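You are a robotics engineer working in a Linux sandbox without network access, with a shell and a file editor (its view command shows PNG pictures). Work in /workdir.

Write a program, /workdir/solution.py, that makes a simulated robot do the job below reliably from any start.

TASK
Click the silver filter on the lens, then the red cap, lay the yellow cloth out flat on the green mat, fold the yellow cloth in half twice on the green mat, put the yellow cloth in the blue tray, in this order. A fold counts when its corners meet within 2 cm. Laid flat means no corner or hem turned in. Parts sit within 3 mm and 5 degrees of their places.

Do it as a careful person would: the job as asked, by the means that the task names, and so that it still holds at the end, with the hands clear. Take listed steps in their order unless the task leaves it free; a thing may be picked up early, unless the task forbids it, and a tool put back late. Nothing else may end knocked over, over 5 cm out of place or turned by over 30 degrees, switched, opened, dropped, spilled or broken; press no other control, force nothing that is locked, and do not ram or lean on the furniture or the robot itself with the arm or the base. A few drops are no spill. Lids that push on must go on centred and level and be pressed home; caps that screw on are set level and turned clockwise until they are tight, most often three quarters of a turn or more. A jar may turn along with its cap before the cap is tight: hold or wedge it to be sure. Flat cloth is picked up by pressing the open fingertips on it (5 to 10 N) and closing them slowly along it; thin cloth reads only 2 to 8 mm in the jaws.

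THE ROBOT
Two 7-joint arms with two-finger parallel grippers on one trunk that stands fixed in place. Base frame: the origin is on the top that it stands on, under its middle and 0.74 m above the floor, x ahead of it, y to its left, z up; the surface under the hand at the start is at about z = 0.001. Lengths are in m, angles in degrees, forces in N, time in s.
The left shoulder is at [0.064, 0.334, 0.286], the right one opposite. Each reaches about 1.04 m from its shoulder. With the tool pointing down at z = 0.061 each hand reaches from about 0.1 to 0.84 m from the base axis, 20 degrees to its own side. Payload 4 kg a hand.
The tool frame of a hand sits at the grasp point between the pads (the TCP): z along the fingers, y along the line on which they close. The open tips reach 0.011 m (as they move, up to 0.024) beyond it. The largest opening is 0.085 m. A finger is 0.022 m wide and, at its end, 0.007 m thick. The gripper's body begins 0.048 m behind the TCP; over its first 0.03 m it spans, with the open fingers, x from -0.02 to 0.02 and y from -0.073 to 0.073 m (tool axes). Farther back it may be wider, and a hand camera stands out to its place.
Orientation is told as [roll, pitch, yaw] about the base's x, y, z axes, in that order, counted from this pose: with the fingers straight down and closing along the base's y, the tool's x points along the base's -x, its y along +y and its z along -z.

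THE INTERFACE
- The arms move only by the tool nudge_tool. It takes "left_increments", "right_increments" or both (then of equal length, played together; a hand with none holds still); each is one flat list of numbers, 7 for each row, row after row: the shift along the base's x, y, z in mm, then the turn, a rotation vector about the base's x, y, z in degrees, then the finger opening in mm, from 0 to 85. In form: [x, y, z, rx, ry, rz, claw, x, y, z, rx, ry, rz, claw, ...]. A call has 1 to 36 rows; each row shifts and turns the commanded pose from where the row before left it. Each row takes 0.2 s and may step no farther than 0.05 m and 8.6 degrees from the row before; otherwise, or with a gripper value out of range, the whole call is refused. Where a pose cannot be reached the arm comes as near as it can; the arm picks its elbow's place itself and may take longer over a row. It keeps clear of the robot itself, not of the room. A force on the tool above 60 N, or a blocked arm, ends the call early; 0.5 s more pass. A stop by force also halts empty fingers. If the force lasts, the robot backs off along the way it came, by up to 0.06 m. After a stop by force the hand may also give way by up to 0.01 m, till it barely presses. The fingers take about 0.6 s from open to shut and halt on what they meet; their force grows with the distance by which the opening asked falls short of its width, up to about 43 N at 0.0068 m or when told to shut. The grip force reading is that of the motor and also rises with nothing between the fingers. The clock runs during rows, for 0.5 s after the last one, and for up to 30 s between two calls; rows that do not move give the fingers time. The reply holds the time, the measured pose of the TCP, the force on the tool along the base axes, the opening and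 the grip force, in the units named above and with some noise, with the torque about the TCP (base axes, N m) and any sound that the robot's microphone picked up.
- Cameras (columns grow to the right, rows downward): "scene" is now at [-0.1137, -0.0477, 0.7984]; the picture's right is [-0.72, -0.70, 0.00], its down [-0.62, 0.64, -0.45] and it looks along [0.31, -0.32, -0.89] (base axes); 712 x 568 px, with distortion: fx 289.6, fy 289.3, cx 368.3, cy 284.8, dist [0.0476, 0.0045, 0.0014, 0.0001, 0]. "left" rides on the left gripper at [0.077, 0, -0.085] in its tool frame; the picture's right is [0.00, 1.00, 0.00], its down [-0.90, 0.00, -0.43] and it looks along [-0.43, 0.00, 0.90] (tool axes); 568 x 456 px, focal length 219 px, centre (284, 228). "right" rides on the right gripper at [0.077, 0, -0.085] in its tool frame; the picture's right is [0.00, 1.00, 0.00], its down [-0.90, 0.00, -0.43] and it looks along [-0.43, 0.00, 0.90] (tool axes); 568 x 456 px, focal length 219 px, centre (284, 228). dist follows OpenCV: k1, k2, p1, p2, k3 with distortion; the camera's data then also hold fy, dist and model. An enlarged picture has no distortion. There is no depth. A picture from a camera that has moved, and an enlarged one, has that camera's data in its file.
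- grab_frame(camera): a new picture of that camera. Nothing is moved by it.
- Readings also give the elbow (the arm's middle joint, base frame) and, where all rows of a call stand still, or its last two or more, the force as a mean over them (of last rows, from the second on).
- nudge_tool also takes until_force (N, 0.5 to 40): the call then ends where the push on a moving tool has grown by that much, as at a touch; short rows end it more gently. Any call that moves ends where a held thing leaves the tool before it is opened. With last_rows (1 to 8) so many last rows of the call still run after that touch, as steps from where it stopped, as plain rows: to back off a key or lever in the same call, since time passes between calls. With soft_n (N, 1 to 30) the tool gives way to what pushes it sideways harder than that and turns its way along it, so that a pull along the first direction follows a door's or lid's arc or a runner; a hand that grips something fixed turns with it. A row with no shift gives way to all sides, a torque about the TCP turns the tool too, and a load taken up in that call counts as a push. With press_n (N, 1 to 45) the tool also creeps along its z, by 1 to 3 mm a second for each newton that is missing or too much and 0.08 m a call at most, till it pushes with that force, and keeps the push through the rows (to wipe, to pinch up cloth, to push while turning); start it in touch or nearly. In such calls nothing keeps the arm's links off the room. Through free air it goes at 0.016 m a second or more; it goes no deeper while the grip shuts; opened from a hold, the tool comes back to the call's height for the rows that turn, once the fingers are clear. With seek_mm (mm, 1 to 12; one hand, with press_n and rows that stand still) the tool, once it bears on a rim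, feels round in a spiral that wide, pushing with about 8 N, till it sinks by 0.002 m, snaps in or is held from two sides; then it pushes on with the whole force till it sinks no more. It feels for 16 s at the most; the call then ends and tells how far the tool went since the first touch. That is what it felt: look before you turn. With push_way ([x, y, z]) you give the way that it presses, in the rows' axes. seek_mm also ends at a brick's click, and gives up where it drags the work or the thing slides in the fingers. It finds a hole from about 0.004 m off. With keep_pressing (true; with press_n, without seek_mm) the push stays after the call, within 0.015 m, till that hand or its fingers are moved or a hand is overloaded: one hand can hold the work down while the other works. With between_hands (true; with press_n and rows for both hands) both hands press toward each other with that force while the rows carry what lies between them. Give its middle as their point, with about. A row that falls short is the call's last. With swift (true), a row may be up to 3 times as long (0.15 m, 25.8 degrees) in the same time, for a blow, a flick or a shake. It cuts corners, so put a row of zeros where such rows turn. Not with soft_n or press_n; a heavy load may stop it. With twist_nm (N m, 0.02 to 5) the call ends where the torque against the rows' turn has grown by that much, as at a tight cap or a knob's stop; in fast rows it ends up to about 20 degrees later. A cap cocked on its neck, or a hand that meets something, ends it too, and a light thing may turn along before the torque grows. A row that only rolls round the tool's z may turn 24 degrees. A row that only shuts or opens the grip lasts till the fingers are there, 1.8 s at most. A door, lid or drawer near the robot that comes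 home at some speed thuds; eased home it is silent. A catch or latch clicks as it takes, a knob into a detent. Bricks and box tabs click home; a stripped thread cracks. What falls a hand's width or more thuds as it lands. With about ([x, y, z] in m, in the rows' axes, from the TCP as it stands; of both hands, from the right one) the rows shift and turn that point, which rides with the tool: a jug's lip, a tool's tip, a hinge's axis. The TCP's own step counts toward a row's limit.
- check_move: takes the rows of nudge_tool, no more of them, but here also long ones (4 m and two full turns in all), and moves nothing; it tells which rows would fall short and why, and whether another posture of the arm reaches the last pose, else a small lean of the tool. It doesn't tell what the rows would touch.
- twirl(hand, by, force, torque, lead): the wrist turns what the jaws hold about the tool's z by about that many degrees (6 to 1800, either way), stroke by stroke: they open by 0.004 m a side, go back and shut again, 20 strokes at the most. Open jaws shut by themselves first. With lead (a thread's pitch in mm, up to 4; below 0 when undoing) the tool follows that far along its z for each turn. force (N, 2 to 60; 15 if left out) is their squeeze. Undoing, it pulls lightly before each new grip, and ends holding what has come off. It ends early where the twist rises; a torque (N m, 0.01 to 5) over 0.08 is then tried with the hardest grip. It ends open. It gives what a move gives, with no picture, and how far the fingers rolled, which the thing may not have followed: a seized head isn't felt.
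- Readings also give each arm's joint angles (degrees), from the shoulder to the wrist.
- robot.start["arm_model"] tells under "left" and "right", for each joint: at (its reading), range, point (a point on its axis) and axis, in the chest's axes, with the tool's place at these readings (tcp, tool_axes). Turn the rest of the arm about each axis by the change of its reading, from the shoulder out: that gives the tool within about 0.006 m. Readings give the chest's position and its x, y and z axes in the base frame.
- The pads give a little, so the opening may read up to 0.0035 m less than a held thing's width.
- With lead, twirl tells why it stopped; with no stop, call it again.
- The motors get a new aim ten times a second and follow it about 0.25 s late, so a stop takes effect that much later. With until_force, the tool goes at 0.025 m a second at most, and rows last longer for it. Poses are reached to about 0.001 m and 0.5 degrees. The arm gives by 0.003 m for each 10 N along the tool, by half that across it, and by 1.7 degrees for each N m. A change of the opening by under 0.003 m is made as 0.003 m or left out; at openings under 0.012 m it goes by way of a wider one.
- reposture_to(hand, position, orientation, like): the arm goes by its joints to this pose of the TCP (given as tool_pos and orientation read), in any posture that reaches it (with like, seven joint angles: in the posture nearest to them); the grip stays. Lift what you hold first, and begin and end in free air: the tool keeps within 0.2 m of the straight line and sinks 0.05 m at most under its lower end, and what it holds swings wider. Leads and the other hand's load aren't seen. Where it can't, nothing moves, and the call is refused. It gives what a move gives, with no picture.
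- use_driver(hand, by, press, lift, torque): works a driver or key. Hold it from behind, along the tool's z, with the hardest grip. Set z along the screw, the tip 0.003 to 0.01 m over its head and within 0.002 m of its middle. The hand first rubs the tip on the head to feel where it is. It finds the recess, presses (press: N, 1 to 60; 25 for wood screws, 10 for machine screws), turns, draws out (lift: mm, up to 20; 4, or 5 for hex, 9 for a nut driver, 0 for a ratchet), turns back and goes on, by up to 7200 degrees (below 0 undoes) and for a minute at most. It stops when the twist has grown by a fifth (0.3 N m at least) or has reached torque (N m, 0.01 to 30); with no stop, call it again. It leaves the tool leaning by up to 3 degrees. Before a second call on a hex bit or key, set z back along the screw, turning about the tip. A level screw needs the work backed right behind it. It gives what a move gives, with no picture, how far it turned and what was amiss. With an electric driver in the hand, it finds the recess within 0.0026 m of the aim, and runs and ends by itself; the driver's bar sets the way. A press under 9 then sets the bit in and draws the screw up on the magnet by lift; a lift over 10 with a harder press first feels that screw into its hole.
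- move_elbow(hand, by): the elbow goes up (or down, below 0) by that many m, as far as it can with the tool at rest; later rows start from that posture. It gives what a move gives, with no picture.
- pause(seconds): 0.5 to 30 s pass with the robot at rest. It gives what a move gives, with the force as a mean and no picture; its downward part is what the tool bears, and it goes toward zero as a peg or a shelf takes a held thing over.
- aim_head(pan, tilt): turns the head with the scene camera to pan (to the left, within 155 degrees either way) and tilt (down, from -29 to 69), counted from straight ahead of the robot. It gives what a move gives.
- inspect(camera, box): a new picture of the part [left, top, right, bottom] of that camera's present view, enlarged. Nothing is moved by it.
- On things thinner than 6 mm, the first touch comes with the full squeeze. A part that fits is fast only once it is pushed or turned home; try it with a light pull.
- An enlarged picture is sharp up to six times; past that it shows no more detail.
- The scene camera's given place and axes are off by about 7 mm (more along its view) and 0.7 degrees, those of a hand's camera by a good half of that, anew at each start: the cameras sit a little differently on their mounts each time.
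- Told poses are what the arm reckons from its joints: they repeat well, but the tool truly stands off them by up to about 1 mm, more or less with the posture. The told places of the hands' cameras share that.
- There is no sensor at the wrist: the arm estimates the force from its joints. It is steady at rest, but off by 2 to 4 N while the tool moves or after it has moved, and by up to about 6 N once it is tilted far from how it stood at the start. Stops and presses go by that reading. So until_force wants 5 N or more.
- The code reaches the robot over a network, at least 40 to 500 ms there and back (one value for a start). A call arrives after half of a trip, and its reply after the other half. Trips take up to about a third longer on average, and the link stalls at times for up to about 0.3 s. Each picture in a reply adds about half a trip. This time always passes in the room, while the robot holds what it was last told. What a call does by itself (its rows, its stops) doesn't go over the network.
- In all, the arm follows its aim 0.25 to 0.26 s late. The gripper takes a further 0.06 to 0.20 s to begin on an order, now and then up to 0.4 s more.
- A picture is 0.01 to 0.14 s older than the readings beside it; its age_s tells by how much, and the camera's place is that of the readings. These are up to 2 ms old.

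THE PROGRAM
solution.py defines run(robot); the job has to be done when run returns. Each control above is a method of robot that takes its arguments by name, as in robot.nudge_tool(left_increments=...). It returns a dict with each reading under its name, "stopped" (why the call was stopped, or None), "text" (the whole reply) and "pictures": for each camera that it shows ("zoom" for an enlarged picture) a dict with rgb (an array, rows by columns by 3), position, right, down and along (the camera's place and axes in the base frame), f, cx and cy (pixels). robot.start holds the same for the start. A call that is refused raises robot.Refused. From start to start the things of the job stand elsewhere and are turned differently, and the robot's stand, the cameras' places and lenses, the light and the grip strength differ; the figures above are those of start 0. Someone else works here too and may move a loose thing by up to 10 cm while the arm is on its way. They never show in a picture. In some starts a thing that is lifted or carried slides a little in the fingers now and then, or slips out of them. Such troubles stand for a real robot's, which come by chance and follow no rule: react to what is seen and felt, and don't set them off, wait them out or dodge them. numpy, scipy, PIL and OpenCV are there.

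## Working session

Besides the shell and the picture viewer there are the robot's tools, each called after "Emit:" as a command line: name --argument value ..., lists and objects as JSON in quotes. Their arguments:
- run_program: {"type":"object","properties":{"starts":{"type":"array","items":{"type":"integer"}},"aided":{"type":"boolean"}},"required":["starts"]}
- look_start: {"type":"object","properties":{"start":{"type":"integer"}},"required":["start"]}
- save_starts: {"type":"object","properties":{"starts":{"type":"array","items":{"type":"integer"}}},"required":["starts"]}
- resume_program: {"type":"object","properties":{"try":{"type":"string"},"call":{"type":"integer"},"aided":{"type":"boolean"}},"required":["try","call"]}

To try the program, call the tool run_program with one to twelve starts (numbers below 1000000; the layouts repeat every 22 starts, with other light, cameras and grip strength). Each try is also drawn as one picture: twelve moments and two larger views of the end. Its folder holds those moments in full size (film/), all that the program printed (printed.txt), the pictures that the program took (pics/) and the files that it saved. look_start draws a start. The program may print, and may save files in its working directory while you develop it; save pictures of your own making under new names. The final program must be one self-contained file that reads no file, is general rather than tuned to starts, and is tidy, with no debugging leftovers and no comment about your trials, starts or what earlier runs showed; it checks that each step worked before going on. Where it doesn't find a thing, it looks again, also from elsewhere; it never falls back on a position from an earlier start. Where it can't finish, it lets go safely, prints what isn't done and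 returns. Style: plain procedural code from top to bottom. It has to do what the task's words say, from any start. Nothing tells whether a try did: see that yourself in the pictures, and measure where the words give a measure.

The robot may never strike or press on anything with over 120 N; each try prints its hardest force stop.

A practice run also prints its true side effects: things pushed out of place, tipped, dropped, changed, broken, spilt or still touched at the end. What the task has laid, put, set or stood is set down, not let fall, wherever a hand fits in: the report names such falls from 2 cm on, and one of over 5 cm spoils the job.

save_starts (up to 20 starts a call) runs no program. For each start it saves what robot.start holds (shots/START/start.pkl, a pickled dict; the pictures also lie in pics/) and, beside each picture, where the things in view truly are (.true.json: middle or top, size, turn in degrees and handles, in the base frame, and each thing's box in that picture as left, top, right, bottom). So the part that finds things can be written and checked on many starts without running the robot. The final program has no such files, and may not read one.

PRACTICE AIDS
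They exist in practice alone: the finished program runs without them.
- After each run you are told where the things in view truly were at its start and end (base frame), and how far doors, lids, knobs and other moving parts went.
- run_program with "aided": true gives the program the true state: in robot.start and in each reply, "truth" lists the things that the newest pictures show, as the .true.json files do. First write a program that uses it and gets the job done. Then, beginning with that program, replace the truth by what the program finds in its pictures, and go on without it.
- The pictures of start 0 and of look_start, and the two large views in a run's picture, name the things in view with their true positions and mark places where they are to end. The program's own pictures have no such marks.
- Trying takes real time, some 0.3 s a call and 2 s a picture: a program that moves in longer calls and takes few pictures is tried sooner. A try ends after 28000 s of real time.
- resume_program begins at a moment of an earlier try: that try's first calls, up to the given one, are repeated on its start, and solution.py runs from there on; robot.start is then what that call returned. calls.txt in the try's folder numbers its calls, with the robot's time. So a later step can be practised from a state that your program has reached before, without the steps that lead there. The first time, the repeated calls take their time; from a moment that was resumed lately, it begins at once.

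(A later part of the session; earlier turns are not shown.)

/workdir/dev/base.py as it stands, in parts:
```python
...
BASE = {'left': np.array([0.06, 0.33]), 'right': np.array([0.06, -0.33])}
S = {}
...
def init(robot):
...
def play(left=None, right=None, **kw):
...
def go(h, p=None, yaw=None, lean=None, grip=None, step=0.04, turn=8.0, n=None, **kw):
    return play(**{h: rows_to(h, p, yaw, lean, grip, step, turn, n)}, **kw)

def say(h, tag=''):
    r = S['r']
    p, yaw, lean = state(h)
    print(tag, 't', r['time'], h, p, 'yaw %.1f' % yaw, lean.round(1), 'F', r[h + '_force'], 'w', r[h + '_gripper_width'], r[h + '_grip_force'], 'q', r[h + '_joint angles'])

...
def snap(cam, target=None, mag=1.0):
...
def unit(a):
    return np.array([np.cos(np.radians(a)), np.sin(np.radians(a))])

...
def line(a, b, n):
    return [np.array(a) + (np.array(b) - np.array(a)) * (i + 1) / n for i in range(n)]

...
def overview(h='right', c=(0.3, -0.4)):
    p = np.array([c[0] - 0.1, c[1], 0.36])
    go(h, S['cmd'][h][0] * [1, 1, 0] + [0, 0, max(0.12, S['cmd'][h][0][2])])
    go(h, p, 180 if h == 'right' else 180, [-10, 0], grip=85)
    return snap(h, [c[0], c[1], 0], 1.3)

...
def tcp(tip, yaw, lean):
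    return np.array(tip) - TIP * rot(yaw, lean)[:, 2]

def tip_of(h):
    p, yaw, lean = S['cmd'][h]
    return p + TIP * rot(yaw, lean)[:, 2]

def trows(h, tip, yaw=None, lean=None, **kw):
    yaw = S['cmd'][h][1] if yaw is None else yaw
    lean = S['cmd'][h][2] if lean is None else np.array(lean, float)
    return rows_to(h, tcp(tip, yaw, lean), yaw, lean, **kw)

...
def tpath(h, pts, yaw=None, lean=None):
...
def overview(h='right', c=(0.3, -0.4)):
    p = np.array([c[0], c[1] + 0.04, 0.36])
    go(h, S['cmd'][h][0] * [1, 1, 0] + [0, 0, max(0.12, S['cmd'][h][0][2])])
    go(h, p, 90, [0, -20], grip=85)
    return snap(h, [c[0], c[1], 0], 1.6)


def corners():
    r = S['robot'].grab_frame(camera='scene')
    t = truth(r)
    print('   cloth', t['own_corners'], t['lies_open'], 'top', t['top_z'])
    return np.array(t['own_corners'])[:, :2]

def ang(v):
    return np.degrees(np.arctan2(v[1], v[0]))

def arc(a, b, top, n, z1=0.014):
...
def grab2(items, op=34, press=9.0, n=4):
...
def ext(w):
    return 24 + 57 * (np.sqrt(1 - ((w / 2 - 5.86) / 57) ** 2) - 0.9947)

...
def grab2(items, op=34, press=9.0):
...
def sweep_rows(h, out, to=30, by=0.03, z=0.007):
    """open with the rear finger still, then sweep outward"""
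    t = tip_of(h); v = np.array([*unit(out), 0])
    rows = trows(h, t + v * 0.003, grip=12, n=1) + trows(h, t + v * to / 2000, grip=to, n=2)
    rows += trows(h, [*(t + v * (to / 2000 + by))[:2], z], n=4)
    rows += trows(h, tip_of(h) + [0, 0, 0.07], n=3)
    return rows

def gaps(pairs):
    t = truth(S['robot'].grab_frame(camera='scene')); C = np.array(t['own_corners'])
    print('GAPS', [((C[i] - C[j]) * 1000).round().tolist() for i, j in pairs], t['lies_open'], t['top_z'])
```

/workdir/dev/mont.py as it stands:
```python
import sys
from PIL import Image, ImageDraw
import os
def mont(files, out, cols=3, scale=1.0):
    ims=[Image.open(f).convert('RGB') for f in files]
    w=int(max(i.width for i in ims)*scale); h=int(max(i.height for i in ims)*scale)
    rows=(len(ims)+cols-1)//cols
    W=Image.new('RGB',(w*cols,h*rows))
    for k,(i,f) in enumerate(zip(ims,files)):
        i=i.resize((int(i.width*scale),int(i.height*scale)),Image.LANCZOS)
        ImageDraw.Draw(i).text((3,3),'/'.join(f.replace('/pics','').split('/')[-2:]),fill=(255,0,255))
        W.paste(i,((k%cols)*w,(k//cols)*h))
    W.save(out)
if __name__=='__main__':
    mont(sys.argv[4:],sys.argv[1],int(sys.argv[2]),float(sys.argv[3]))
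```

Emit:
resume_program --try "runs/012_start0" --call 53 --aided true

```text
start 0: the program ran to its end; ended at 132 s after 23 calls; force stops 0; side effects: none; picture: runs/021_start0/film.png
truly, at the start (base frame, m): zoom lens middle [0.356, -0.072, 0.033], turned 12.0 degrees; silver filter middle [0.258, -0.094, 0.011], turned -125.0 degrees; red cap middle [0.036, -0.14, 0.008], turned 4.0 degrees; yellow cloth middle [0.236, -0.431, 0.012], its own corners [[0.076, -0.447, 0.014], [0.157, -0.63, 0.003], [0.346, -0.377, 0.003], [0.374, -0.277, 0.01]], 43% lying open; green mat top [0.228, -0.43, 0.002], turned 90.0 degrees; lens tray top [0.14, -0.83, 0.004], turned -93.0 degrees; dust blower middle [0.568, -0.37, 0.063], turned 90.0 degrees; white stock carton middle [0.558, -0.6, 0.038], turned -84.0 degrees; dusting brush middle [0.548, -0.481, 0.004], turned -65.0 degrees; white stock carton middle [0.57, -0.678, 0.038], turned -93.0 degrees; white stock carton middle [0.563, -0.24, 0.03], turned -86.0 degrees; white stock carton middle [0.558, -0.756, 0.038], turned -88.0 degrees
truly, at the end (base frame, m): zoom lens middle [0.356, -0.072, 0.033], turned 12.0 degrees; silver filter middle [0.258, -0.094, 0.011], turned -125.0 degrees; red cap middle [0.036, -0.14, 0.008], turned 4.0 degrees; yellow cloth middle [0.363, -0.381, 0.006], its own corners [[0.463, -0.53, 0.013], [0.477, -0.538, 0.003], [0.479, -0.193, 0.003], [0.187, -0.328, 0.005]], 65% lying open; green mat top [0.228, -0.43, 0.002], turned 90.0 degrees; lens tray top [0.14, -0.83, 0.004], turned -93.0 degrees; blue patch plug middle [0.138, 0.095, 0.008], turned -25.0 degrees; green patch plug middle [0.103, 0.12, 0.008], turned -25.0 degrees; yellow patch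 plug middle [0.068, 0.075, 0.008], turned -25.0 degrees; white patch plug middle [0.033, 0.13, 0.008], turned -25.0 degrees; red patch plug middle [-0.002, 0.085, 0.008], turned -25.0 degrees; dust blower middle [0.568, -0.37, 0.063], turned 90.0 degrees; white stock carton middle [0.563, -0.24, 0.03], turned -86.0 degrees; wiring chart middle [0.517, 0.315, 0.133], turned -90.0 degrees; dusting brush middle [0.548, -0.481, 0.004], turned -65.0 degrees
   cloth [[0.135, -0.557, 0.01], [0.476, -0.538, 0.003], [0.478, -0.193, 0.003], [0.137, -0.205, 0.005]] 0.98 top 0.014
   ! 107.5 ['left hand out of reach, approached as far as the arm can: row 11 (row 11: the arm would meet the other arm; short by 0.012 m and 4.0 degrees)']
   ! 108.6 ["left hand out of reach, approached as far as the arm can: row 2 (row 2: the arm would meet the robot's body; short by 0.021 m and 0.0 degrees)"]
   ! 109.5 ["left hand out of reach, approached as far as the arm can: row 1 (row 1: the arm would meet the robot's body; short by 0.03 m and 0.0 degrees)"]
pinch t 112.2 right [ 0.156  -0.5403  0.0287] yaw 137.3 [-5.3  4.3] F [-7.1, -3.8, 9.0] w 0.002 7.5 q [-54.0, 31.0, 10.9, 140.6, -10.8, 15.3, 31.7]
pinch t 112.2 left [ 0.1612 -0.2183  0.0583] yaw 51.5 [0.1 0.2] F [0.0, 0.5, 0.1] w 0.0 32.0 q [81.0, 48.2, 2.8, 80.8, -2.5, 51.2, 50.9]
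   cloth [[0.154, -0.538, 0.009], [0.476, -0.538, 0.003], [0.478, -0.193, 0.003], [0.136, -0.205, 0.005]] 0.98 top 0.014
   cloth [[0.154, -0.538, 0.009], [0.476, -0.538, 0.003], [0.478, -0.193, 0.003], [0.136, -0.205, 0.005]] 0.98 top 0.014
   cloth [[0.154, -0.538, 0.009], [0.476, -0.538, 0.003], [0.478, -0.193, 0.003], [0.136, -0.205, 0.005]] 0.98 top 0.014
   cloth [[0.306, -0.527, 0.139], [0.476, -0.538, 0.003], [0.479, -0.193, 0.003], [0.144, -0.273, 0.003]] 0.77 top 0.139
   cloth [[0.457, -0.52, 0.015], [0.477, -0.538, 0.003], [0.479, -0.193, 0.003], [0.187, -0.328, 0.005]] 0.65 top 0.035
   cloth [[0.458, -0.52, 0.015], [0.477, -0.538, 0.003], [0.479, -0.193, 0.003], [0.187, -0.328, 0.005]] 0.65 top 0.035
   cloth [[0.457, -0.52, 0.015], [0.477, -0.538, 0.003], [0.479, -0.193, 0.003], [0.187, -0.328, 0.005]] 0.65 top 0.035
   cloth [[0.463, -0.53, 0.013], [0.477, -0.538, 0.003], [0.479, -0.193, 0.003], [0.187, -0.328, 0.005]] 0.65 top 0.035
   cloth [[0.463, -0.53, 0.013], [0.477, -0.538, 0.003], [0.479, -0.193, 0.003], [0.187, -0.328, 0.005]] 0.65 top 0.035
   cloth [[0.463, -0.53, 0.013], [0.477, -0.538, 0.003], [0.479, -0.193, 0.003], [0.187, -0.328, 0.005]] 0.65 top 0.035
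GAPS [[-14.0, 8.0, 10.0], [-292.0, -135.0, 2.0]] 0.65 0.035
```

```bash
cd /workdir && R=$(ls -d runs/* | tail -1); python3 dev/mont.py my/m.png 3 0.8 $(ls $R/pics/*zoom.png | tail -n +2)
```

```text
(no output)
```

View /workdir/my/m.png

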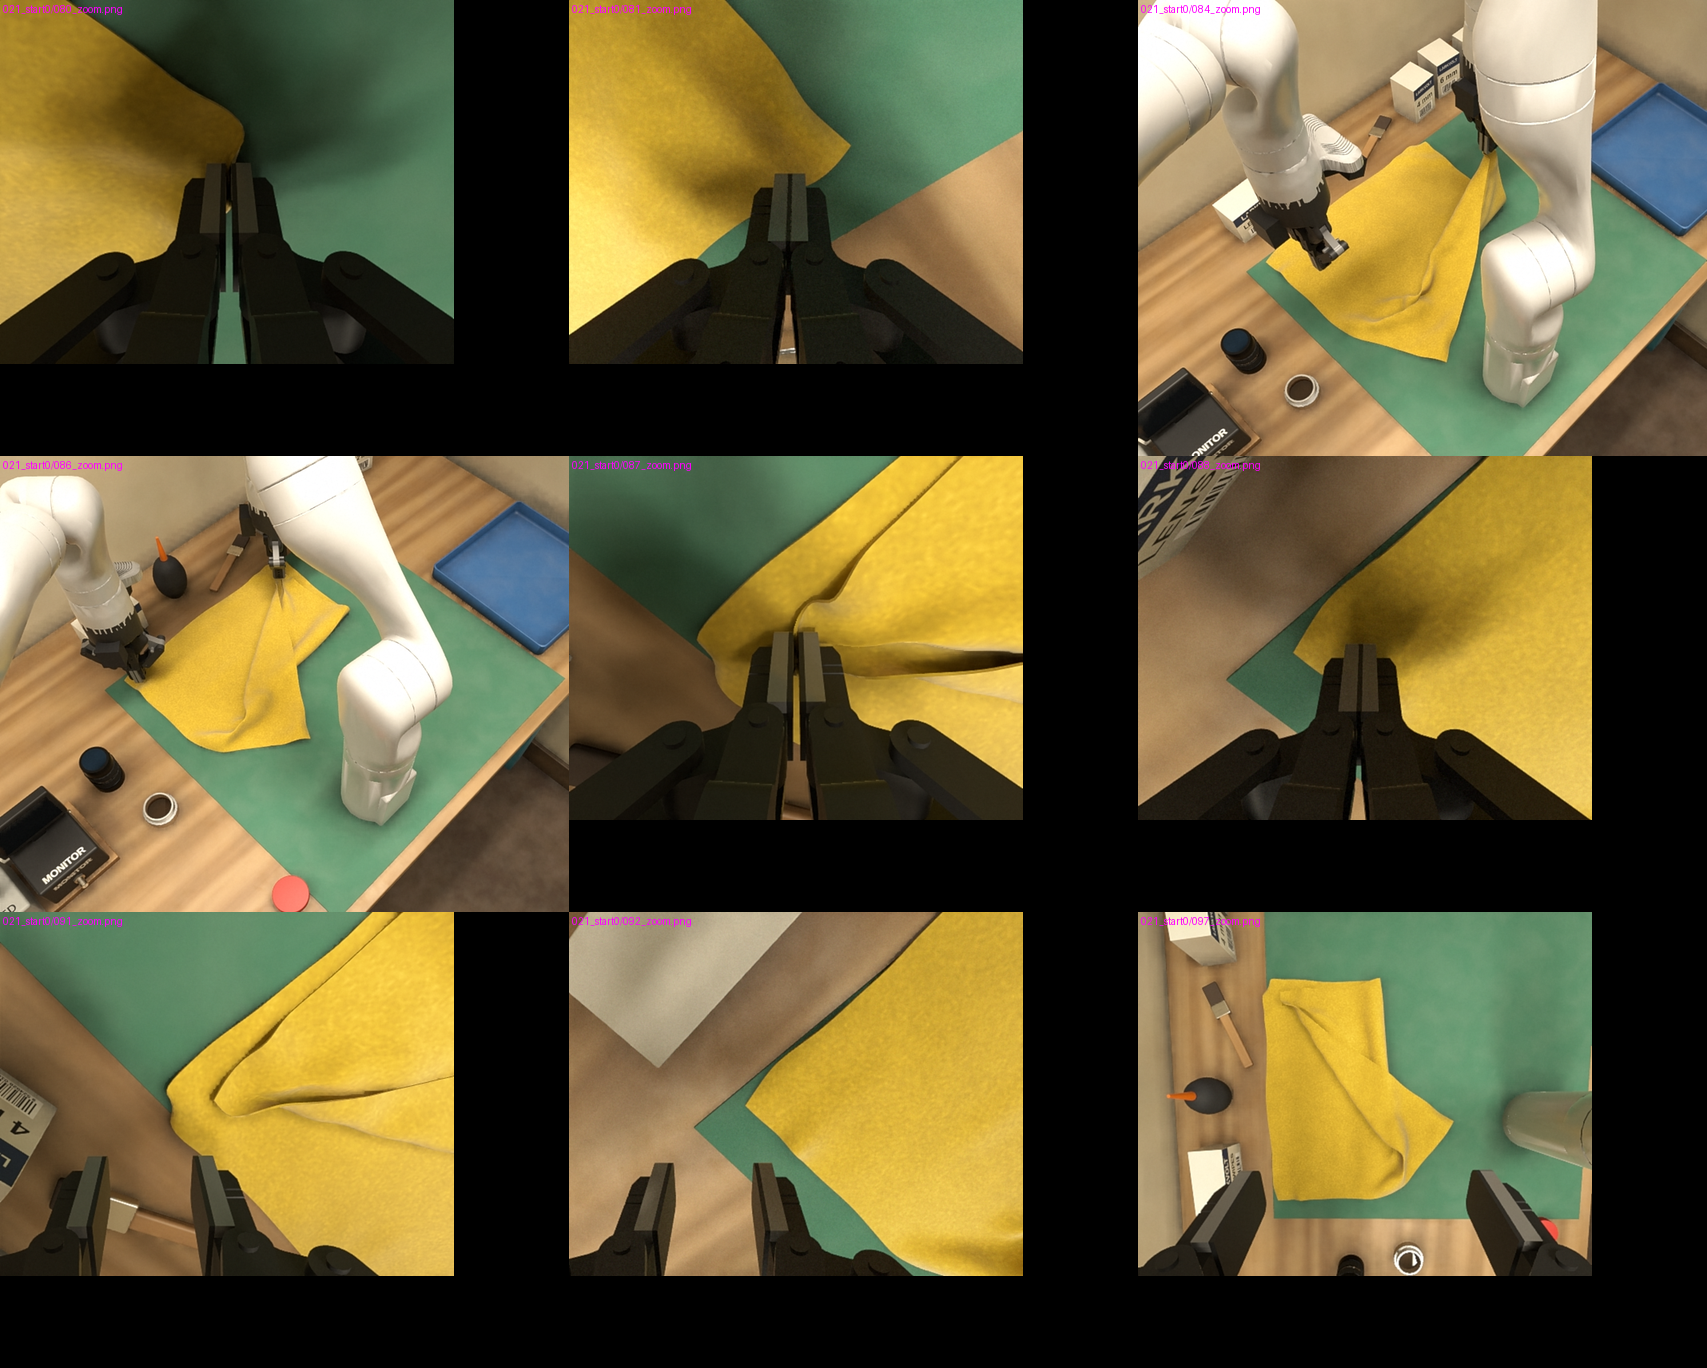

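```bash
cd /workdir && cat >> dev/base.py <<'E'

def open_rows(op, inward, dg=7):
    v = np.zeros(2) if inward is None else unit(inward)
    n = int(np.ceil((op - 12) / dg))
    gs = [12] + [12 + (op - 12) * (i + 1) / n for i in range(n)]
    rows = [[0] * 7] * 3
    last = 0
    for g in gs:
        rows.append([*(v * (last - g) / 2), ext(g) - ext(last), 0, 0, 0, g]); last = g
    return rows + [[0] * 6 + [op]]

def release2(items, op=40, press=4.0):
    rows = {h: open_rows(op, inward) for h, inward in items.items()}
    for h in items: S['grip'][h] = op
    play(**rows, press_n=press, push_way=[0, 0, -1])
    for h in items: say(h, 'unpinch')
    play(**{h: trows(h, tip_of(h) + [0, 0, 0.08]) for h in items})

def both(R, L, yr=None, yl=None, lr=(0, 0), ll=(0, 0)):
    return play(right=tpath('right', R, yr, lr), left=tpath('left', L, yl, ll))

def poly(a, pts, step=0.016):
    out = []
    a = np.array(a, float)
    for b in pts:
        out += line(a, b, max(1, int(np.ceil(np.linalg.norm(np.array(b) - a) / step)))); a = np.array(b, float)
    return out

def carry(pts, step=0.016, **kw):
    pr, pl = tip_of('right'), tip_of('left')
    m = (pr + pl) / 2
    P = poly(m, pts, step)
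    return both([p + pr - m for p in P], [p + pl - m for p in P], **kw)
E
cat > dev/e12.py <<'E'
def run(robot):
    init(robot)
    C = corners()
    grab2({'right': (C[1] + 0.036 * unit(135), 225, 135), 'left': (C[2] + 0.036 * unit(-135), 135, -135)}, op=40)
    C1 = corners()
    pr, pl = tip_of('right'), tip_of('left')
    y = (pr[1] + pl[1]) / 2 - 0.01
    carry([[0.38, y, 0.15], [0.45, y, 0.335]], 0.02)
    snap('scene', [0.4, -0.37, 0.15], 2.2)
    carry([[0.44, y, 0.31], [0.39, y, 0.275], [0.24, y, 0.12]])
    snap('scene', [0.3, -0.37, 0.05], 2.5); snap('left'); snap('right')
    C = corners()
    pr, pl = tip_of('right'), tip_of('left')
    er, el = np.array([*(C[0] + 0.053 * unit(135)), 0.008]), np.array([*(C[3] + 0.053 * unit(-135)), 0.008])
    d = (el - er) / np.linalg.norm(el - er) * np.linalg.norm(pl - pr) / 2; m = (er + el) / 2
    er, el = m - d, m + d
    top = np.array([-0.12, 0, 0.11])
    both(line(pr, er + top, 4) + line(er + top, er, 12), line(pl, el + top, 4) + line(el + top, el, 12))
    snap('scene', [0.3, -0.37, 0.0], 2.5)
    release2({'right': 135, 'left': -135})
    snap('right', er, 2); snap('left', el, 2)
    go('left', [0.3, 0, 0.25])
    overview(c=(0.33, -0.37))
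    gaps([(1, 0), (2, 3)])
E
cat dev/base.py dev/e12.py > solution.py; cat > dev/z.sh <<'E'
#!/bin/bash
# z.sh cols scale : montage of the zooms of the latest run, without the inherited first one
R=$(ls -d /workdir/runs/* | tail -1); python3 /workdir/dev/mont.py /workdir/my/m.png $1 $2 $(ls $R/pics/*zoom.png | tail -n +${3:-2})
E
chmod +x dev/z.sh
```

```text
(no output)
```

Emit:
resume_program --try "runs/012_start0" --call 53 --aided true

```text
start 0: the program crashed; ended at 121 s after 15 calls; force stops 0; side effects: lens cloth is still touched; picture: runs/022_start0/film.png
truly, at the start (base frame, m): zoom lens middle [0.356, -0.072, 0.033], turned 12.0 degrees; silver filter middle [0.258, -0.094, 0.011], turned -125.0 degrees; red cap middle [0.036, -0.14, 0.008], turned 4.0 degrees; yellow cloth middle [0.236, -0.431, 0.012], its own corners [[0.076, -0.447, 0.014], [0.157, -0.63, 0.003], [0.346, -0.377, 0.003], [0.374, -0.277, 0.01]], 43% lying open; green mat top [0.228, -0.43, 0.002], turned 90.0 degrees; lens tray top [0.14, -0.83, 0.004], turned -93.0 degrees; dust blower middle [0.568, -0.37, 0.063], turned 90.0 degrees; white stock carton middle [0.558, -0.6, 0.038], turned -84.0 degrees; dusting brush middle [0.548, -0.481, 0.004], turned -65.0 degrees; white stock carton middle [0.57, -0.678, 0.038], turned -93.0 degrees; white stock carton middle [0.563, -0.24, 0.03], turned -86.0 degrees; white stock carton middle [0.558, -0.756, 0.038], turned -88.0 degrees
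truly, at the end (base frame, m): zoom lens middle [0.356, -0.072, 0.033], turned 12.0 degrees; silver filter middle [0.258, -0.094, 0.011], turned -125.0 degrees; red cap middle [0.036, -0.14, 0.008], turned 4.0 degrees; yellow cloth middle [0.392, -0.384, 0.136], its own corners [[0.31, -0.569, 0.011], [0.43, -0.506, 0.241], [0.429, -0.216, 0.24], [0.32, -0.218, 0.005]], 36% lying open; green mat top [0.228, -0.43, 0.002], turned 90.0 degrees; lens tray top [0.14, -0.83, 0.004], turned -93.0 degrees; white stock carton middle [0.563, -0.24, 0.03], turned -86.0 degrees; white stock carton middle [0.558, -0.6, 0.038], turned -84.0 degrees; dust blower middle [0.568, -0.37, 0.063], turned 90.0 degrees; dusting brush middle [0.548, -0.481, 0.004], turned -65.0 degrees; white stock carton middle [0.57, -0.678, 0.038], turned -93.0 degrees; white stock carton middle [0.558, -0.756, 0.038], turned -88.0 degrees; white stock carton middle [0.57, -0.834, 0.038], turned -99.0 degrees
   cloth [[0.135, -0.557, 0.01], [0.476, -0.538, 0.003], [0.478, -0.193, 0.003], [0.137, -0.205, 0.005]] 0.98 top 0.014
pinch t 114.1 right [ 0.4394 -0.5007  0.0278] yaw 224.9 [ 0.4 -0.6] F [1.9, -4.6, 8.6] w 0.002 42.9 q [-30.4, 39.4, -8.9, 112.6, 12.6, 28.3, 57.3]
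pinch t 114.1 left [ 0.4403 -0.2335  0.0276] yaw 135.1 [ 0.1 -0.2] F [0.9, 1.8, 9.2] w 0.0024 9.7 q [63.0, 67.4, 22.0, 45.4, -21.7, 70.1, -1.6]
   cloth [[0.139, -0.558, 0.01], [0.461, -0.522, 0.003], [0.454, -0.217, 0.003], [0.137, -0.207, 0.005]] 0.94 top 0.024
   ! 118.1 ['left hand out of reach, approached as far as the arm can: row 14 (row 14: joint 4 at its end (1 is at the shoulder); short by 0.009 m and 0.0 degrees)']
   cloth [[0.277, -0.55, 0.011], [0.424, -0.505, 0.226], [0.429, -0.216, 0.238], [0.313, -0.204, 0.004]] 0.39 top 0.267
   ! 119.7 ['left hand out of reach, approached as far as the arm can: row 1 (row 1: joint 4 at its end (1 is at the shoulder); short by 0.014 m and 0.0 degrees)']
   cloth [[0.31, -0.569, 0.011], [0.43, -0.506, 0.241], [0.429, -0.216, 0.24], [0.32, -0.218, 0.005]] 0.36 top 0.282
   cloth [[0.31, -0.569, 0.011], [0.43, -0.506, 0.241], [0.429, -0.216, 0.24], [0.32, -0.218, 0.005]] 0.36 top 0.282
   cloth [[0.31, -0.569, 0.011], [0.43, -0.506, 0.241], [0.429, -0.216, 0.24], [0.32, -0.218, 0.005]] 0.36 top 0.282
   cloth [[0.31, -0.569, 0.011], [0.43, -0.506, 0.241], [0.429, -0.216, 0.24], [0.32, -0.218, 0.005]] 0.36 top 0.282
Traceback (most recent call last):
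  File "solution.py", line 408, in run
    both(line(pr, er + top, 4) + line(er + top, er, 12), line(pl, el + top, 4) + line(el + top, el, 12))
    ~~~~^^^^^^^^^^^^^^^^^^^^^^^^^^^^^^^^^^^^^^^^^^^^^^^^^^^^^^^^^^^^^^^^^^^^^^^^^^^^^^^^^^^^^^^^^^^^^^^^
  File "solution.py", line 377, in both
    return play(right=tpath('right', R, yr, lr), left=tpath('left', L, yl, ll))
  File "solution.py", line 72, in play
    r = note(S['robot'].nudge_tool(**a, **kw))
             ~~~~~~~~~~~~~~~~~~~~~^^^^^^^^^^^
Refused: row 1 steps farther than a row can; nothing moved
```

```bash
cd /workdir && dev/z.sh 3 0.7
```

```text
(no output)
```

View /workdir/my/m.png

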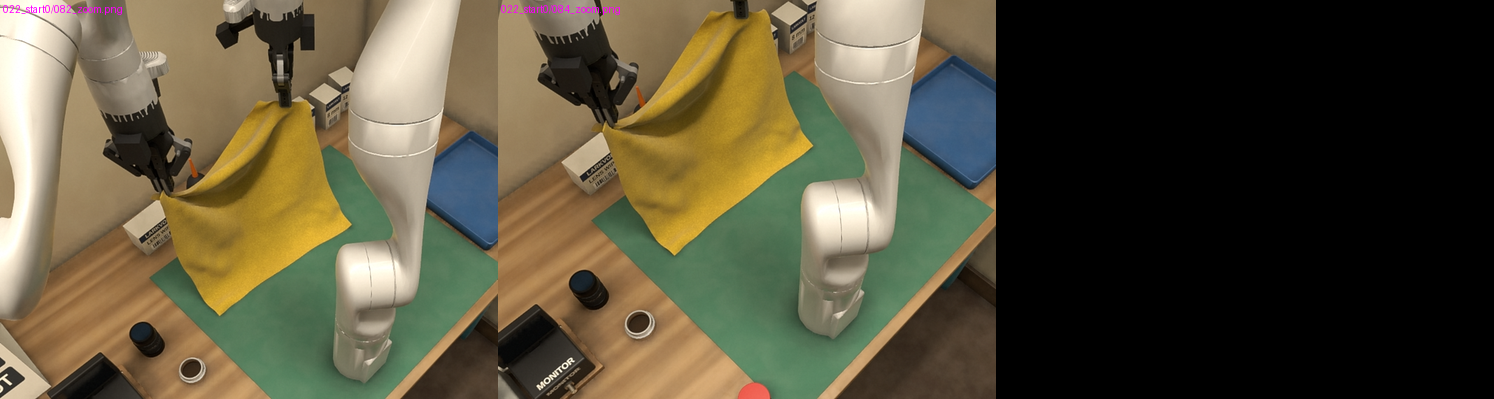

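```bash
cd /workdir && cat >> dev/base.py <<'E'

def lean_for(h, tip, lo=0.275, hi=0.715):
    d = np.array(tip[:2]) - BASE[h]
    r = np.linalg.norm(d)
    a = np.radians(sorted(np.arange(-50, 60, 0.5), key=abs))
    out = r - 0.334 * np.sin(a)
    w = np.hypot(out, tip[2] + 0.334 * np.cos(a) - 0.286)
    ok = (w >= lo) & (w <= hi) & (out > 0.2)
    return np.degrees(a[np.argmax(ok)] if ok.any() else a[-1]) * d / r

def W(h, tip, yaw=None, lean=None):
    return np.array([*tip, S['cmd'][h][1] if yaw is None else yaw, *(lean_for(h, tip) if lean is None else lean)], float)

def move(ways, step=0.04, turn=8.0, grip=None, **kw):
    rows = {h: [] for h in ways}
    for k in range(len(next(iter(ways.values())))):
        n = 1
        for h in ways:
            p0, y0, l0 = S['cmd'][h]; w = ways[h][k]
            far = max(np.linalg.norm(tcp(w[:3], w[3], w[4:]) - p0), 1e-9)
            n = max(n, int(np.ceil(far / step)), int(np.ceil(np.hypot(w[3] - y0, 1.2 * np.linalg.norm(w[4:] - l0)) / turn)))
        for h in ways:
            w = ways[h][k]
            rows[h] += trows(h, w[:3], w[3], w[4:], n=n, grip=grip)
    return play(**rows, **kw)

def carry(pts, step=0.016, yaws=(None, None), extra=None):
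    pr, pl = tip_of('right'), tip_of('left')
    m = (pr + pl) / 2
    P = poly(m, pts, 0.06)
    return move({'right': [W('right', p + pr - m, yaws[0]) for p in P], 'left': [W('left', p + pl - m, yaws[1]) for p in P]}, step)
E
python3 - <<'E'
s=open('/workdir/dev/e12.py').read()
s=s.replace("    both(line(pr, er + top, 4) + line(er + top, er, 12), line(pl, el + top, 4) + line(el + top, el, 12))\n","    move({'right': [W('right', er + top), W('right', er)], 'left': [W('left', el + top), W('left', el, None, [0, 0])]}, 0.016)\n")
open('/workdir/dev/e12.py','w').write(s)
E
cat dev/base.py dev/e12.py > solution.py
```

```text
(no output)
```

Emit:
resume_program --try "runs/012_start0" --call 53 --aided true

```text
start 0: the program ran to its end; ended at 142 s after 25 calls; force stops 0; side effects: none; picture: runs/023_start0/film.png
truly, at the start (base frame, m): zoom lens middle [0.356, -0.072, 0.033], turned 12.0 degrees; silver filter middle [0.258, -0.094, 0.011], turned -125.0 degrees; red cap middle [0.036, -0.14, 0.008], turned 4.0 degrees; yellow cloth middle [0.236, -0.431, 0.012], its own corners [[0.076, -0.447, 0.014], [0.157, -0.63, 0.003], [0.346, -0.377, 0.003], [0.374, -0.277, 0.01]], 43% lying open; green mat top [0.228, -0.43, 0.002], turned 90.0 degrees; lens tray top [0.14, -0.83, 0.004], turned -93.0 degrees; dust blower middle [0.568, -0.37, 0.063], turned 90.0 degrees; white stock carton middle [0.558, -0.6, 0.038], turned -84.0 degrees; dusting brush middle [0.548, -0.481, 0.004], turned -65.0 degrees; white stock carton middle [0.57, -0.678, 0.038], turned -93.0 degrees; white stock carton middle [0.563, -0.24, 0.03], turned -86.0 degrees; white stock carton middle [0.558, -0.756, 0.038], turned -88.0 degrees
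truly, at the end (base frame, m): zoom lens middle [0.356, -0.072, 0.033], turned 12.0 degrees; silver filter middle [0.258, -0.094, 0.011], turned -125.0 degrees; red cap middle [0.036, -0.14, 0.008], turned 4.0 degrees; yellow cloth middle [0.324, -0.382, 0.006], its own corners [[0.405, -0.567, 0.003], [0.368, -0.525, 0.008], [0.385, -0.226, 0.005], [0.417, -0.212, 0.01]], 47% lying open; green mat top [0.228, -0.43, 0.002], turned 90.0 degrees; lens tray top [0.14, -0.83, 0.004], turned -93.0 degrees; blue patch plug middle [0.138, 0.095, 0.008], turned -25.0 degrees; green patch plug middle [0.103, 0.12, 0.008], turned -25.0 degrees; yellow patch plug middle [0.068, 0.075, 0.008], turned -25.0 degrees; white patch plug middle [0.033, 0.13, 0.008], turned -25.0 degrees; red patch plug middle [-0.002, 0.085, 0.008], turned -25.0 degrees; dust blower middle [0.568, -0.37, 0.063], turned 90.0 degrees; white stock carton middle [0.563, -0.24, 0.03], turned -86.0 degrees; wiring chart middle [0.517, 0.315, 0.133], turned -90.0 degrees; dusting brush middle [0.548, -0.481, 0.004], turned -65.0 degrees
   cloth [[0.135, -0.557, 0.01], [0.476, -0.538, 0.003], [0.478, -0.193, 0.003], [0.137, -0.205, 0.005]] 0.98 top 0.014
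pinch t 113.7 right [ 0.44   -0.501   0.0278] yaw 224.8 [ 0.6 -0.6] F [0.8, -5.1, 8.5] w 0.002 42.9 q [-30.4, 39.4, -8.9, 112.6, 12.6, 28.3, 57.3]
pinch t 113.7 left [ 0.443  -0.2321  0.0276] yaw 135.3 [ 0.4 -0.1] F [3.3, 3.0, 8.7] w 0.0024 8.7 q [63.0, 67.4, 22.2, 45.4, -21.6, 70.0, -1.7]
   cloth [[0.139, -0.556, 0.009], [0.463, -0.522, 0.003], [0.456, -0.214, 0.003], [0.138, -0.205, 0.005]] 0.94 top 0.023
   cloth [[0.425, -0.563, 0.038], [0.45, -0.506, 0.3], [0.45, -0.222, 0.304], [0.433, -0.217, 0.035]] 0.21 top 0.342
   cloth [[0.405, -0.567, 0.003], [0.245, -0.507, 0.091], [0.242, -0.22, 0.099], [0.412, -0.214, 0.017]] 0.56 top 0.133
   cloth [[0.405, -0.567, 0.003], [0.245, -0.507, 0.091], [0.243, -0.22, 0.099], [0.412, -0.214, 0.017]] 0.56 top 0.133
   cloth [[0.405, -0.567, 0.003], [0.245, -0.507, 0.091], [0.243, -0.22, 0.099], [0.412, -0.214, 0.017]] 0.56 top 0.133
   cloth [[0.405, -0.567, 0.003], [0.245, -0.507, 0.091], [0.243, -0.22, 0.099], [0.412, -0.214, 0.017]] 0.56 top 0.133
   cloth [[0.405, -0.567, 0.003], [0.364, -0.523, 0.005], [0.385, -0.23, 0.004], [0.41, -0.215, 0.018]] 0.47 top 0.028
unpinch t 132.0 right [ 0.3817 -0.5375  0.029 ] yaw 224.6 [ 0.2 -0.1] F [-4.2, -1.4, 0.7] w 0.0401 0.2 q [-36.6, 36.7, -4.8, 118.6, 6.6, 24.7, 71.3]
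unpinch t 132.0 left [ 0.3891 -0.2428  0.0291] yaw 135.1 [0.3 0. ] F [-0.8, -0.5, -0.2] w 0.0405 0.2 q [67.6, 64.0, 20.0, 52.7, -19.4, 65.8, -5.5]
   cloth [[0.405, -0.567, 0.003], [0.368, -0.525, 0.008], [0.385, -0.226, 0.005], [0.417, -0.212, 0.01]] 0.47 top 0.028
   cloth [[0.405, -0.567, 0.003], [0.368, -0.525, 0.008], [0.385, -0.226, 0.005], [0.417, -0.212, 0.01]] 0.47 top 0.028
   cloth [[0.405, -0.567, 0.003], [0.368, -0.525, 0.008], [0.385, -0.226, 0.005], [0.417, -0.212, 0.01]] 0.47 top 0.028
GAPS [[-37.0, 42.0, 5.0], [-32.0, -14.0, -5.0]] 0.47 0.028
```

```bash
cd /workdir && dev/z.sh 3 0.7
```

```text
(no output)
```

View /workdir/my/m.png

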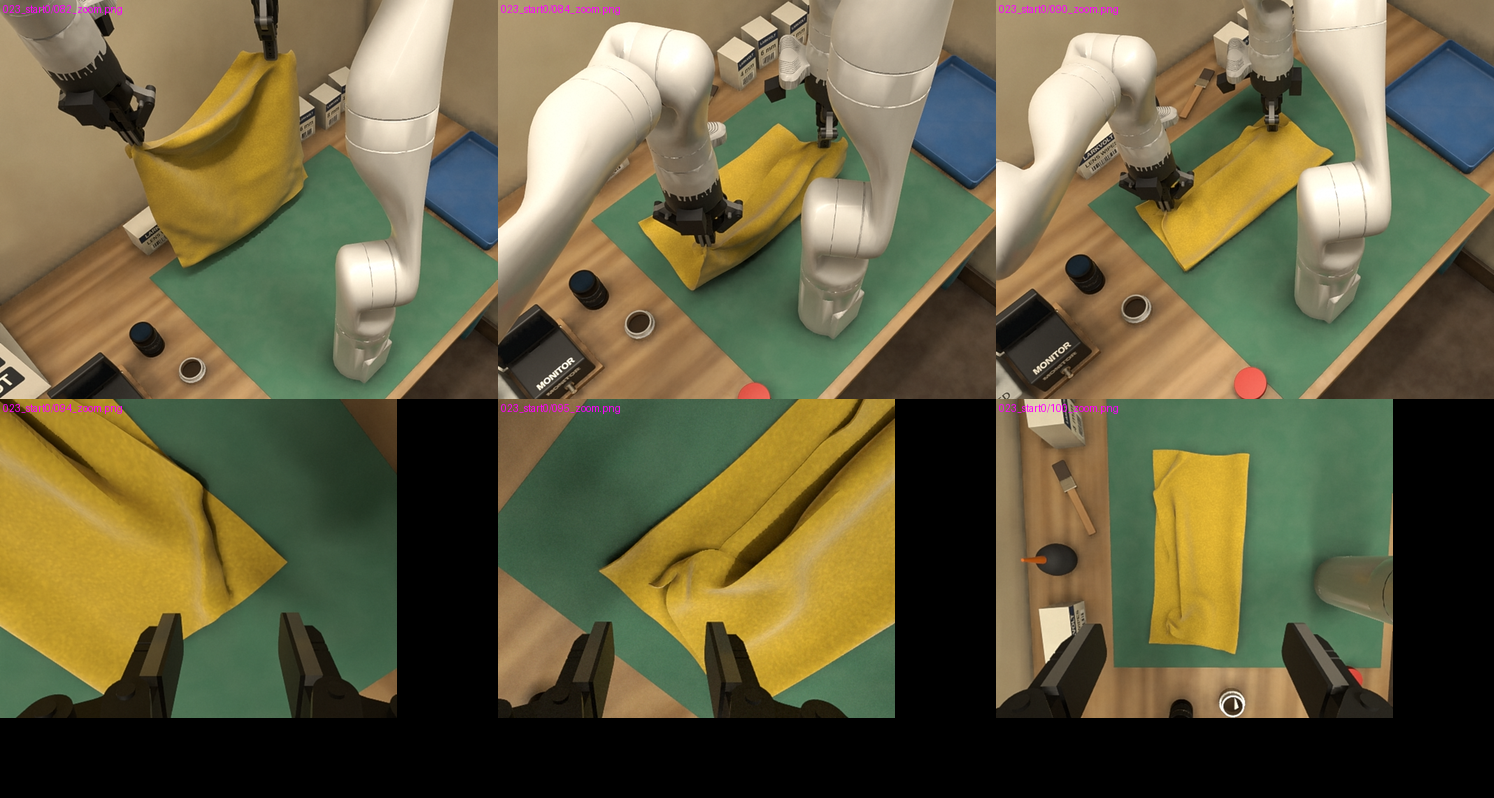

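```bash
cd /workdir && cat > dev/e13.py <<'E'
def run(robot):
    init(robot)
    C = corners()
    u = (C[1] + C[2] - C[0] - C[3]); u /= np.linalg.norm(u); v = np.array([-u[1], u[0]]); a = ang(u)
    d = 0.022
    grab2({'right': (C[0] + (d - 0.015) * u + 0.011 * v, a + 90, a), 'left': (C[3] + (d - 0.015) * u - 0.011 * v, a + 90, a)}, op=30)
    corners()
    pr, pl = tip_of('right'), tip_of('left')
    er, el = np.array([*(C[1] - (d - 0.002) * u + 0.008 * v), 0]), np.array([*(C[2] - (d - 0.002) * u - 0.008 * v), 0])
    R, L = arc(pr, er, 0.13, 26, 0.009), arc(pl, el, 0.13, 26, 0.009)
    both(R[:13], L[:13])
    snap('scene', [0.3, -0.37, 0.1], 2.5)
    both(R[13:], L[13:])
    snap('scene', [0.3, -0.37, 0.0], 2.5)
    play(right=sweep_rows('right', a), left=sweep_rows('left', a))
    snap('right', er, 2); snap('left', el, 2)
    go('left', [0.3, 0, 0.25])
    overview(c=(0.33, -0.37))
    gaps([(0, 1), (3, 2)])
E
cat dev/base.py dev/e13.py > solution.py
```

```text
(no output)
```

Emit:
resume_program --try "runs/012_start0" --call 53 --aided true

```text
start 0: the program crashed; ended at 115 s after 10 calls; force stops 0; side effects: lens cloth is still touched; picture: runs/024_start0/film.png
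truly, at the start (base frame, m): zoom lens middle [0.356, -0.072, 0.033], turned 12.0 degrees; silver filter middle [0.258, -0.094, 0.011], turned -125.0 degrees; red cap middle [0.036, -0.14, 0.008], turned 4.0 degrees; yellow cloth middle [0.236, -0.431, 0.012], its own corners [[0.076, -0.447, 0.014], [0.157, -0.63, 0.003], [0.346, -0.377, 0.003], [0.374, -0.277, 0.01]], 43% lying open; green mat top [0.228, -0.43, 0.002], turned 90.0 degrees; lens tray top [0.14, -0.83, 0.004], turned -93.0 degrees; dust blower middle [0.568, -0.37, 0.063], turned 90.0 degrees; white stock carton middle [0.558, -0.6, 0.038], turned -84.0 degrees; dusting brush middle [0.548, -0.481, 0.004], turned -65.0 degrees; white stock carton middle [0.57, -0.678, 0.038], turned -93.0 degrees; white stock carton middle [0.563, -0.24, 0.03], turned -86.0 degrees; white stock carton middle [0.558, -0.756, 0.038], turned -88.0 degrees
truly, at the end (base frame, m): zoom lens middle [0.356, -0.072, 0.033], turned 12.0 degrees; silver filter middle [0.258, -0.094, 0.011], turned -125.0 degrees; red cap middle [0.036, -0.14, 0.008], turned 4.0 degrees; yellow cloth middle [0.314, -0.373, 0.004], its own corners [[0.139, -0.556, 0.01], [0.476, -0.538, 0.003], [0.478, -0.193, 0.003], [0.161, -0.23, 0.02]], 96% lying open; green mat top [0.228, -0.43, 0.002], turned 90.0 degrees; lens tray top [0.14, -0.83, 0.004], turned -93.0 degrees; blue tray middle [0.14, -0.83, 0.014], turned -93.0 degrees; yellow patch plug middle [0.068, 0.075, 0.008], turned -25.0 degrees; blue patch plug middle [0.138, 0.095, 0.008], turned -25.0 degrees; green patch plug middle [0.103, 0.12, 0.008], turned -25.0 degrees; red patch plug middle [-0.002, 0.085, 0.008], turned -25.0 degrees; dusting brush middle [0.548, -0.481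, 0.004], turned -65.0 degrees; white stock carton middle [0.563, -0.24, 0.03], turned -86.0 degrees; white patch plug middle [0.033, 0.13, 0.008], turned -25.0 degrees; white stock carton middle [0.558, -0.6, 0.038], turned -84.0 degrees; white stock carton middle [0.57, -0.678, 0.038], turned -93.0 degrees
   cloth [[0.135, -0.557, 0.01], [0.476, -0.538, 0.003], [0.478, -0.193, 0.003], [0.137, -0.205, 0.005]] 0.98 top 0.014
   ! 106.8 ['left hand out of reach, approached as far as the arm can: row 8 (row 8: the arm would meet the other arm; short by 0.003 m and 0.0 degrees)']
pinch t 112.3 right [ 0.1557 -0.5491  0.0283] yaw 92.1 [-0.6  6.9] F [-7.3, -3.6, 7.5] w 0.0007 0.6 q [-61.2, 31.5, 10.6, 138.8, -23.6, 18.4, 5.7]
pinch t 112.3 left [ 0.1565 -0.2171  0.0277] yaw 93.1 [-0.5 -0.3] F [-3.7, 0.3, 9.6] w 0.0017 11.9 q [85.1, 50.7, 9.9, 82.9, -11.2, 47.1, 15.7]
   cloth [[0.154, -0.559, 0.002], [0.476, -0.538, 0.003], [0.478, -0.193, 0.003], [0.154, -0.208, 0.003]] 0.97 top 0.018
   ! 113.7 ['stopped in row 3 (right hand): the held thing left the tool; the commanded pose is now the measured one']
   cloth [[0.139, -0.556, 0.01], [0.476, -0.538, 0.003], [0.478, -0.193, 0.003], [0.161, -0.23, 0.02]] 0.96 top 0.041
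Traceback (most recent call last):
  File "solution.py", line 434, in run
    both(R[13:], L[13:])
    ~~~~^^^^^^^^^^^^^^^^
  File "solution.py", line 377, in both
    return play(right=tpath('right', R, yr, lr), left=tpath('left', L, yl, ll))
  File "solution.py", line 72, in play
    r = note(S['robot'].nudge_tool(**a, **kw))
             ~~~~~~~~~~~~~~~~~~~~~^^^^^^^^^^^
Refused: row 1 steps farther than a row can; nothing moved
```

```bash
cd /workdir && dev/z.sh 3 0.7
```

```text
(no output)
```

View /workdir/my/m.png

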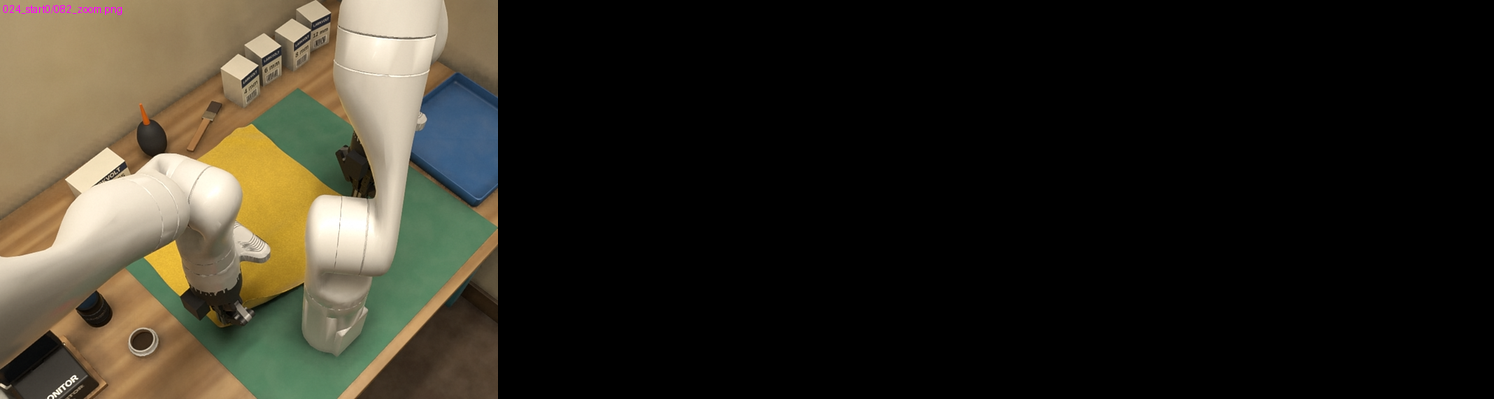

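```bash
cd /workdir && cat > dev/e14.py <<'E'
def run(robot):
    init(robot)
    C = corners()
    u = -(C[1] + C[2] - C[0] - C[3]); u /= np.linalg.norm(u); v = -np.array([-u[1], u[0]]); a = ang(u)
    d = 0.029
    grab2({'right': (C[1] + (d - 0.017) * u + 0.013 * v, a % 360 - 90, a), 'left': (C[2] + (d - 0.017) * u - 0.013 * v, a % 360 - 90, a)}, op=34)
    corners()
    pr, pl = tip_of('right'), tip_of('left')
    m = (pr + pl) / 2
    carry([[0.47, m[1], 0.255]], 0.02)
    snap('scene', [0.4, -0.37, 0.1], 2.2)
    carry([[0.47, m[1], 0.15]], 0.02)
    snap('scene', [0.4, -0.37, 0.1], 2.2); snap('left'); snap('right')
    C = corners()
    pr, pl = tip_of('right'), tip_of('left')
    er, el = np.array([*(C[0] - (d - 0.002) * u + 0.013 * v), 0.009]), np.array([*(C[3] - (d - 0.002) * u - 0.013 * v), 0.009])
    dd = (el - er) / np.linalg.norm(el - er) * np.linalg.norm(pl - pr) / 2; m = (er + el) / 2
    er, el = m - dd, m + dd
    top = np.array([0.1, 0, 0.1])
    move({'right': [W('right', er + top), W('right', er)], 'left': [W('left', el + top), W('left', el)]}, 0.016)
    snap('scene', [0.35, -0.37, 0.0], 2.5)
    play(right=sweep_rows('right', a), left=sweep_rows('left', a))
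    snap('right', er, 2); snap('left', el, 2)
    go('left', [0.3, 0, 0.25])
    overview(c=(0.33, -0.37))
    gaps([(1, 0), (2, 3)])
E
cat dev/base.py dev/e14.py > solution.py
```

```text
(no output)
```

Emit:
resume_program --try "runs/012_start0" --call 53 --aided true

```text
start 0: the program ran to its end; ended at 133 s after 24 calls; force stops 0; side effects: none; picture: runs/025_start0/film.png
truly, at the start (base frame, m): zoom lens middle [0.356, -0.072, 0.033], turned 12.0 degrees; silver filter middle [0.258, -0.094, 0.011], turned -125.0 degrees; red cap middle [0.036, -0.14, 0.008], turned 4.0 degrees; yellow cloth middle [0.236, -0.431, 0.012], its own corners [[0.076, -0.447, 0.014], [0.157, -0.63, 0.003], [0.346, -0.377, 0.003], [0.374, -0.277, 0.01]], 43% lying open; green mat top [0.228, -0.43, 0.002], turned 90.0 degrees; lens tray top [0.14, -0.83, 0.004], turned -93.0 degrees; dust blower middle [0.568, -0.37, 0.063], turned 90.0 degrees; white stock carton middle [0.558, -0.6, 0.038], turned -84.0 degrees; dusting brush middle [0.548, -0.481, 0.004], turned -65.0 degrees; white stock carton middle [0.57, -0.678, 0.038], turned -93.0 degrees; white stock carton middle [0.563, -0.24, 0.03], turned -86.0 degrees; white stock carton middle [0.558, -0.756, 0.038], turned -88.0 degrees
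truly, at the end (base frame, m): zoom lens middle [0.356, -0.072, 0.033], turned 12.0 degrees; silver filter middle [0.258, -0.094, 0.011], turned -125.0 degrees; red cap middle [0.036, -0.14, 0.008], turned 4.0 degrees; yellow cloth middle [0.392, -0.388, 0.005], its own corners [[0.319, -0.564, 0.004], [0.307, -0.571, 0.008], [0.287, -0.226, 0.018], [0.315, -0.215, 0.006]], 54% lying open; green mat top [0.228, -0.43, 0.002], turned 90.0 degrees; lens tray top [0.14, -0.83, 0.004], turned -93.0 degrees; blue patch plug middle [0.138, 0.095, 0.008], turned -25.0 degrees; green patch plug middle [0.103, 0.12, 0.008], turned -25.0 degrees; yellow patch plug middle [0.068, 0.075, 0.008], turned -25.0 degrees; white patch plug middle [0.033, 0.13, 0.008], turned -25.0 degrees; red patch plug middle [-0.002, 0.085, 0.008], turned -25.0 degrees; dust blower middle [0.568, -0.37, 0.063], turned 90.0 degrees; white stock carton middle [0.563, -0.24, 0.03], turned -86.0 degrees; wiring chart middle [0.517, 0.315, 0.133], turned -90.0 degrees; dusting brush middle [0.548, -0.481, 0.004], turned -65.0 degrees
   cloth [[0.135, -0.557, 0.01], [0.476, -0.538, 0.003], [0.478, -0.193, 0.003], [0.137, -0.205, 0.005]] 0.98 top 0.014
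pinch t 112.0 right [ 0.4511 -0.527   0.0279] yaw 92.3 [ 0.4 -0.3] F [-0.6, 0.8, 8.3] w 0.0024 9.3 q [-24.1, 40.3, 4.1, 108.6, -5.1, 30.8, -56.1]
pinch t 112.0 left [ 0.4537 -0.2078  0.0277] yaw 92.7 [ 0.4 -0.6] F [3.0, -0.8, 7.6] w 0.0031 8.5 q [58.8, 64.2, 13.9, 51.5, -13.8, 65.0, 40.4]
   cloth [[0.141, -0.561, 0.009], [0.452, -0.539, 0.003], [0.454, -0.195, 0.006], [0.135, -0.208, 0.005]] 0.94 top 0.02
   cloth [[0.324, -0.564, 0.011], [0.465, -0.543, 0.241], [0.467, -0.194, 0.249], [0.316, -0.216, 0.005]] 0.44 top 0.265
   cloth [[0.324, -0.564, 0.01], [0.468, -0.544, 0.142], [0.47, -0.195, 0.151], [0.317, -0.216, 0.005]] 0.49 top 0.166
   cloth [[0.324, -0.564, 0.01], [0.468, -0.544, 0.142], [0.47, -0.195, 0.151], [0.317, -0.216, 0.005]] 0.5 top 0.167
   cloth [[0.324, -0.564, 0.01], [0.468, -0.544, 0.142], [0.47, -0.195, 0.151], [0.317, -0.216, 0.005]] 0.49 top 0.167
   cloth [[0.324, -0.564, 0.01], [0.468, -0.545, 0.142], [0.47, -0.195, 0.151], [0.317, -0.216, 0.005]] 0.49 top 0.167
   cloth [[0.321, -0.563, 0.01], [0.368, -0.569, 0.007], [0.344, -0.217, 0.012], [0.314, -0.216, 0.004]] 0.47 top 0.023
   cloth [[0.319, -0.564, 0.004], [0.307, -0.571, 0.008], [0.287, -0.226, 0.018], [0.315, -0.215, 0.006]] 0.54 top 0.019
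   cloth [[0.319, -0.564, 0.004], [0.307, -0.571, 0.008], [0.287, -0.226, 0.018], [0.315, -0.215, 0.006]] 0.54 top 0.019
   cloth [[0.319, -0.564, 0.004], [0.307, -0.571, 0.008], [0.287, -0.226, 0.018], [0.315, -0.215, 0.006]] 0.54 top 0.019
GAPS [[-12.0, -7.0, 4.0], [-28.0, -11.0, 12.0]] 0.54 0.019
```

```bash
cd /workdir && dev/z.sh 3 0.7
```

```text
(no output)
```

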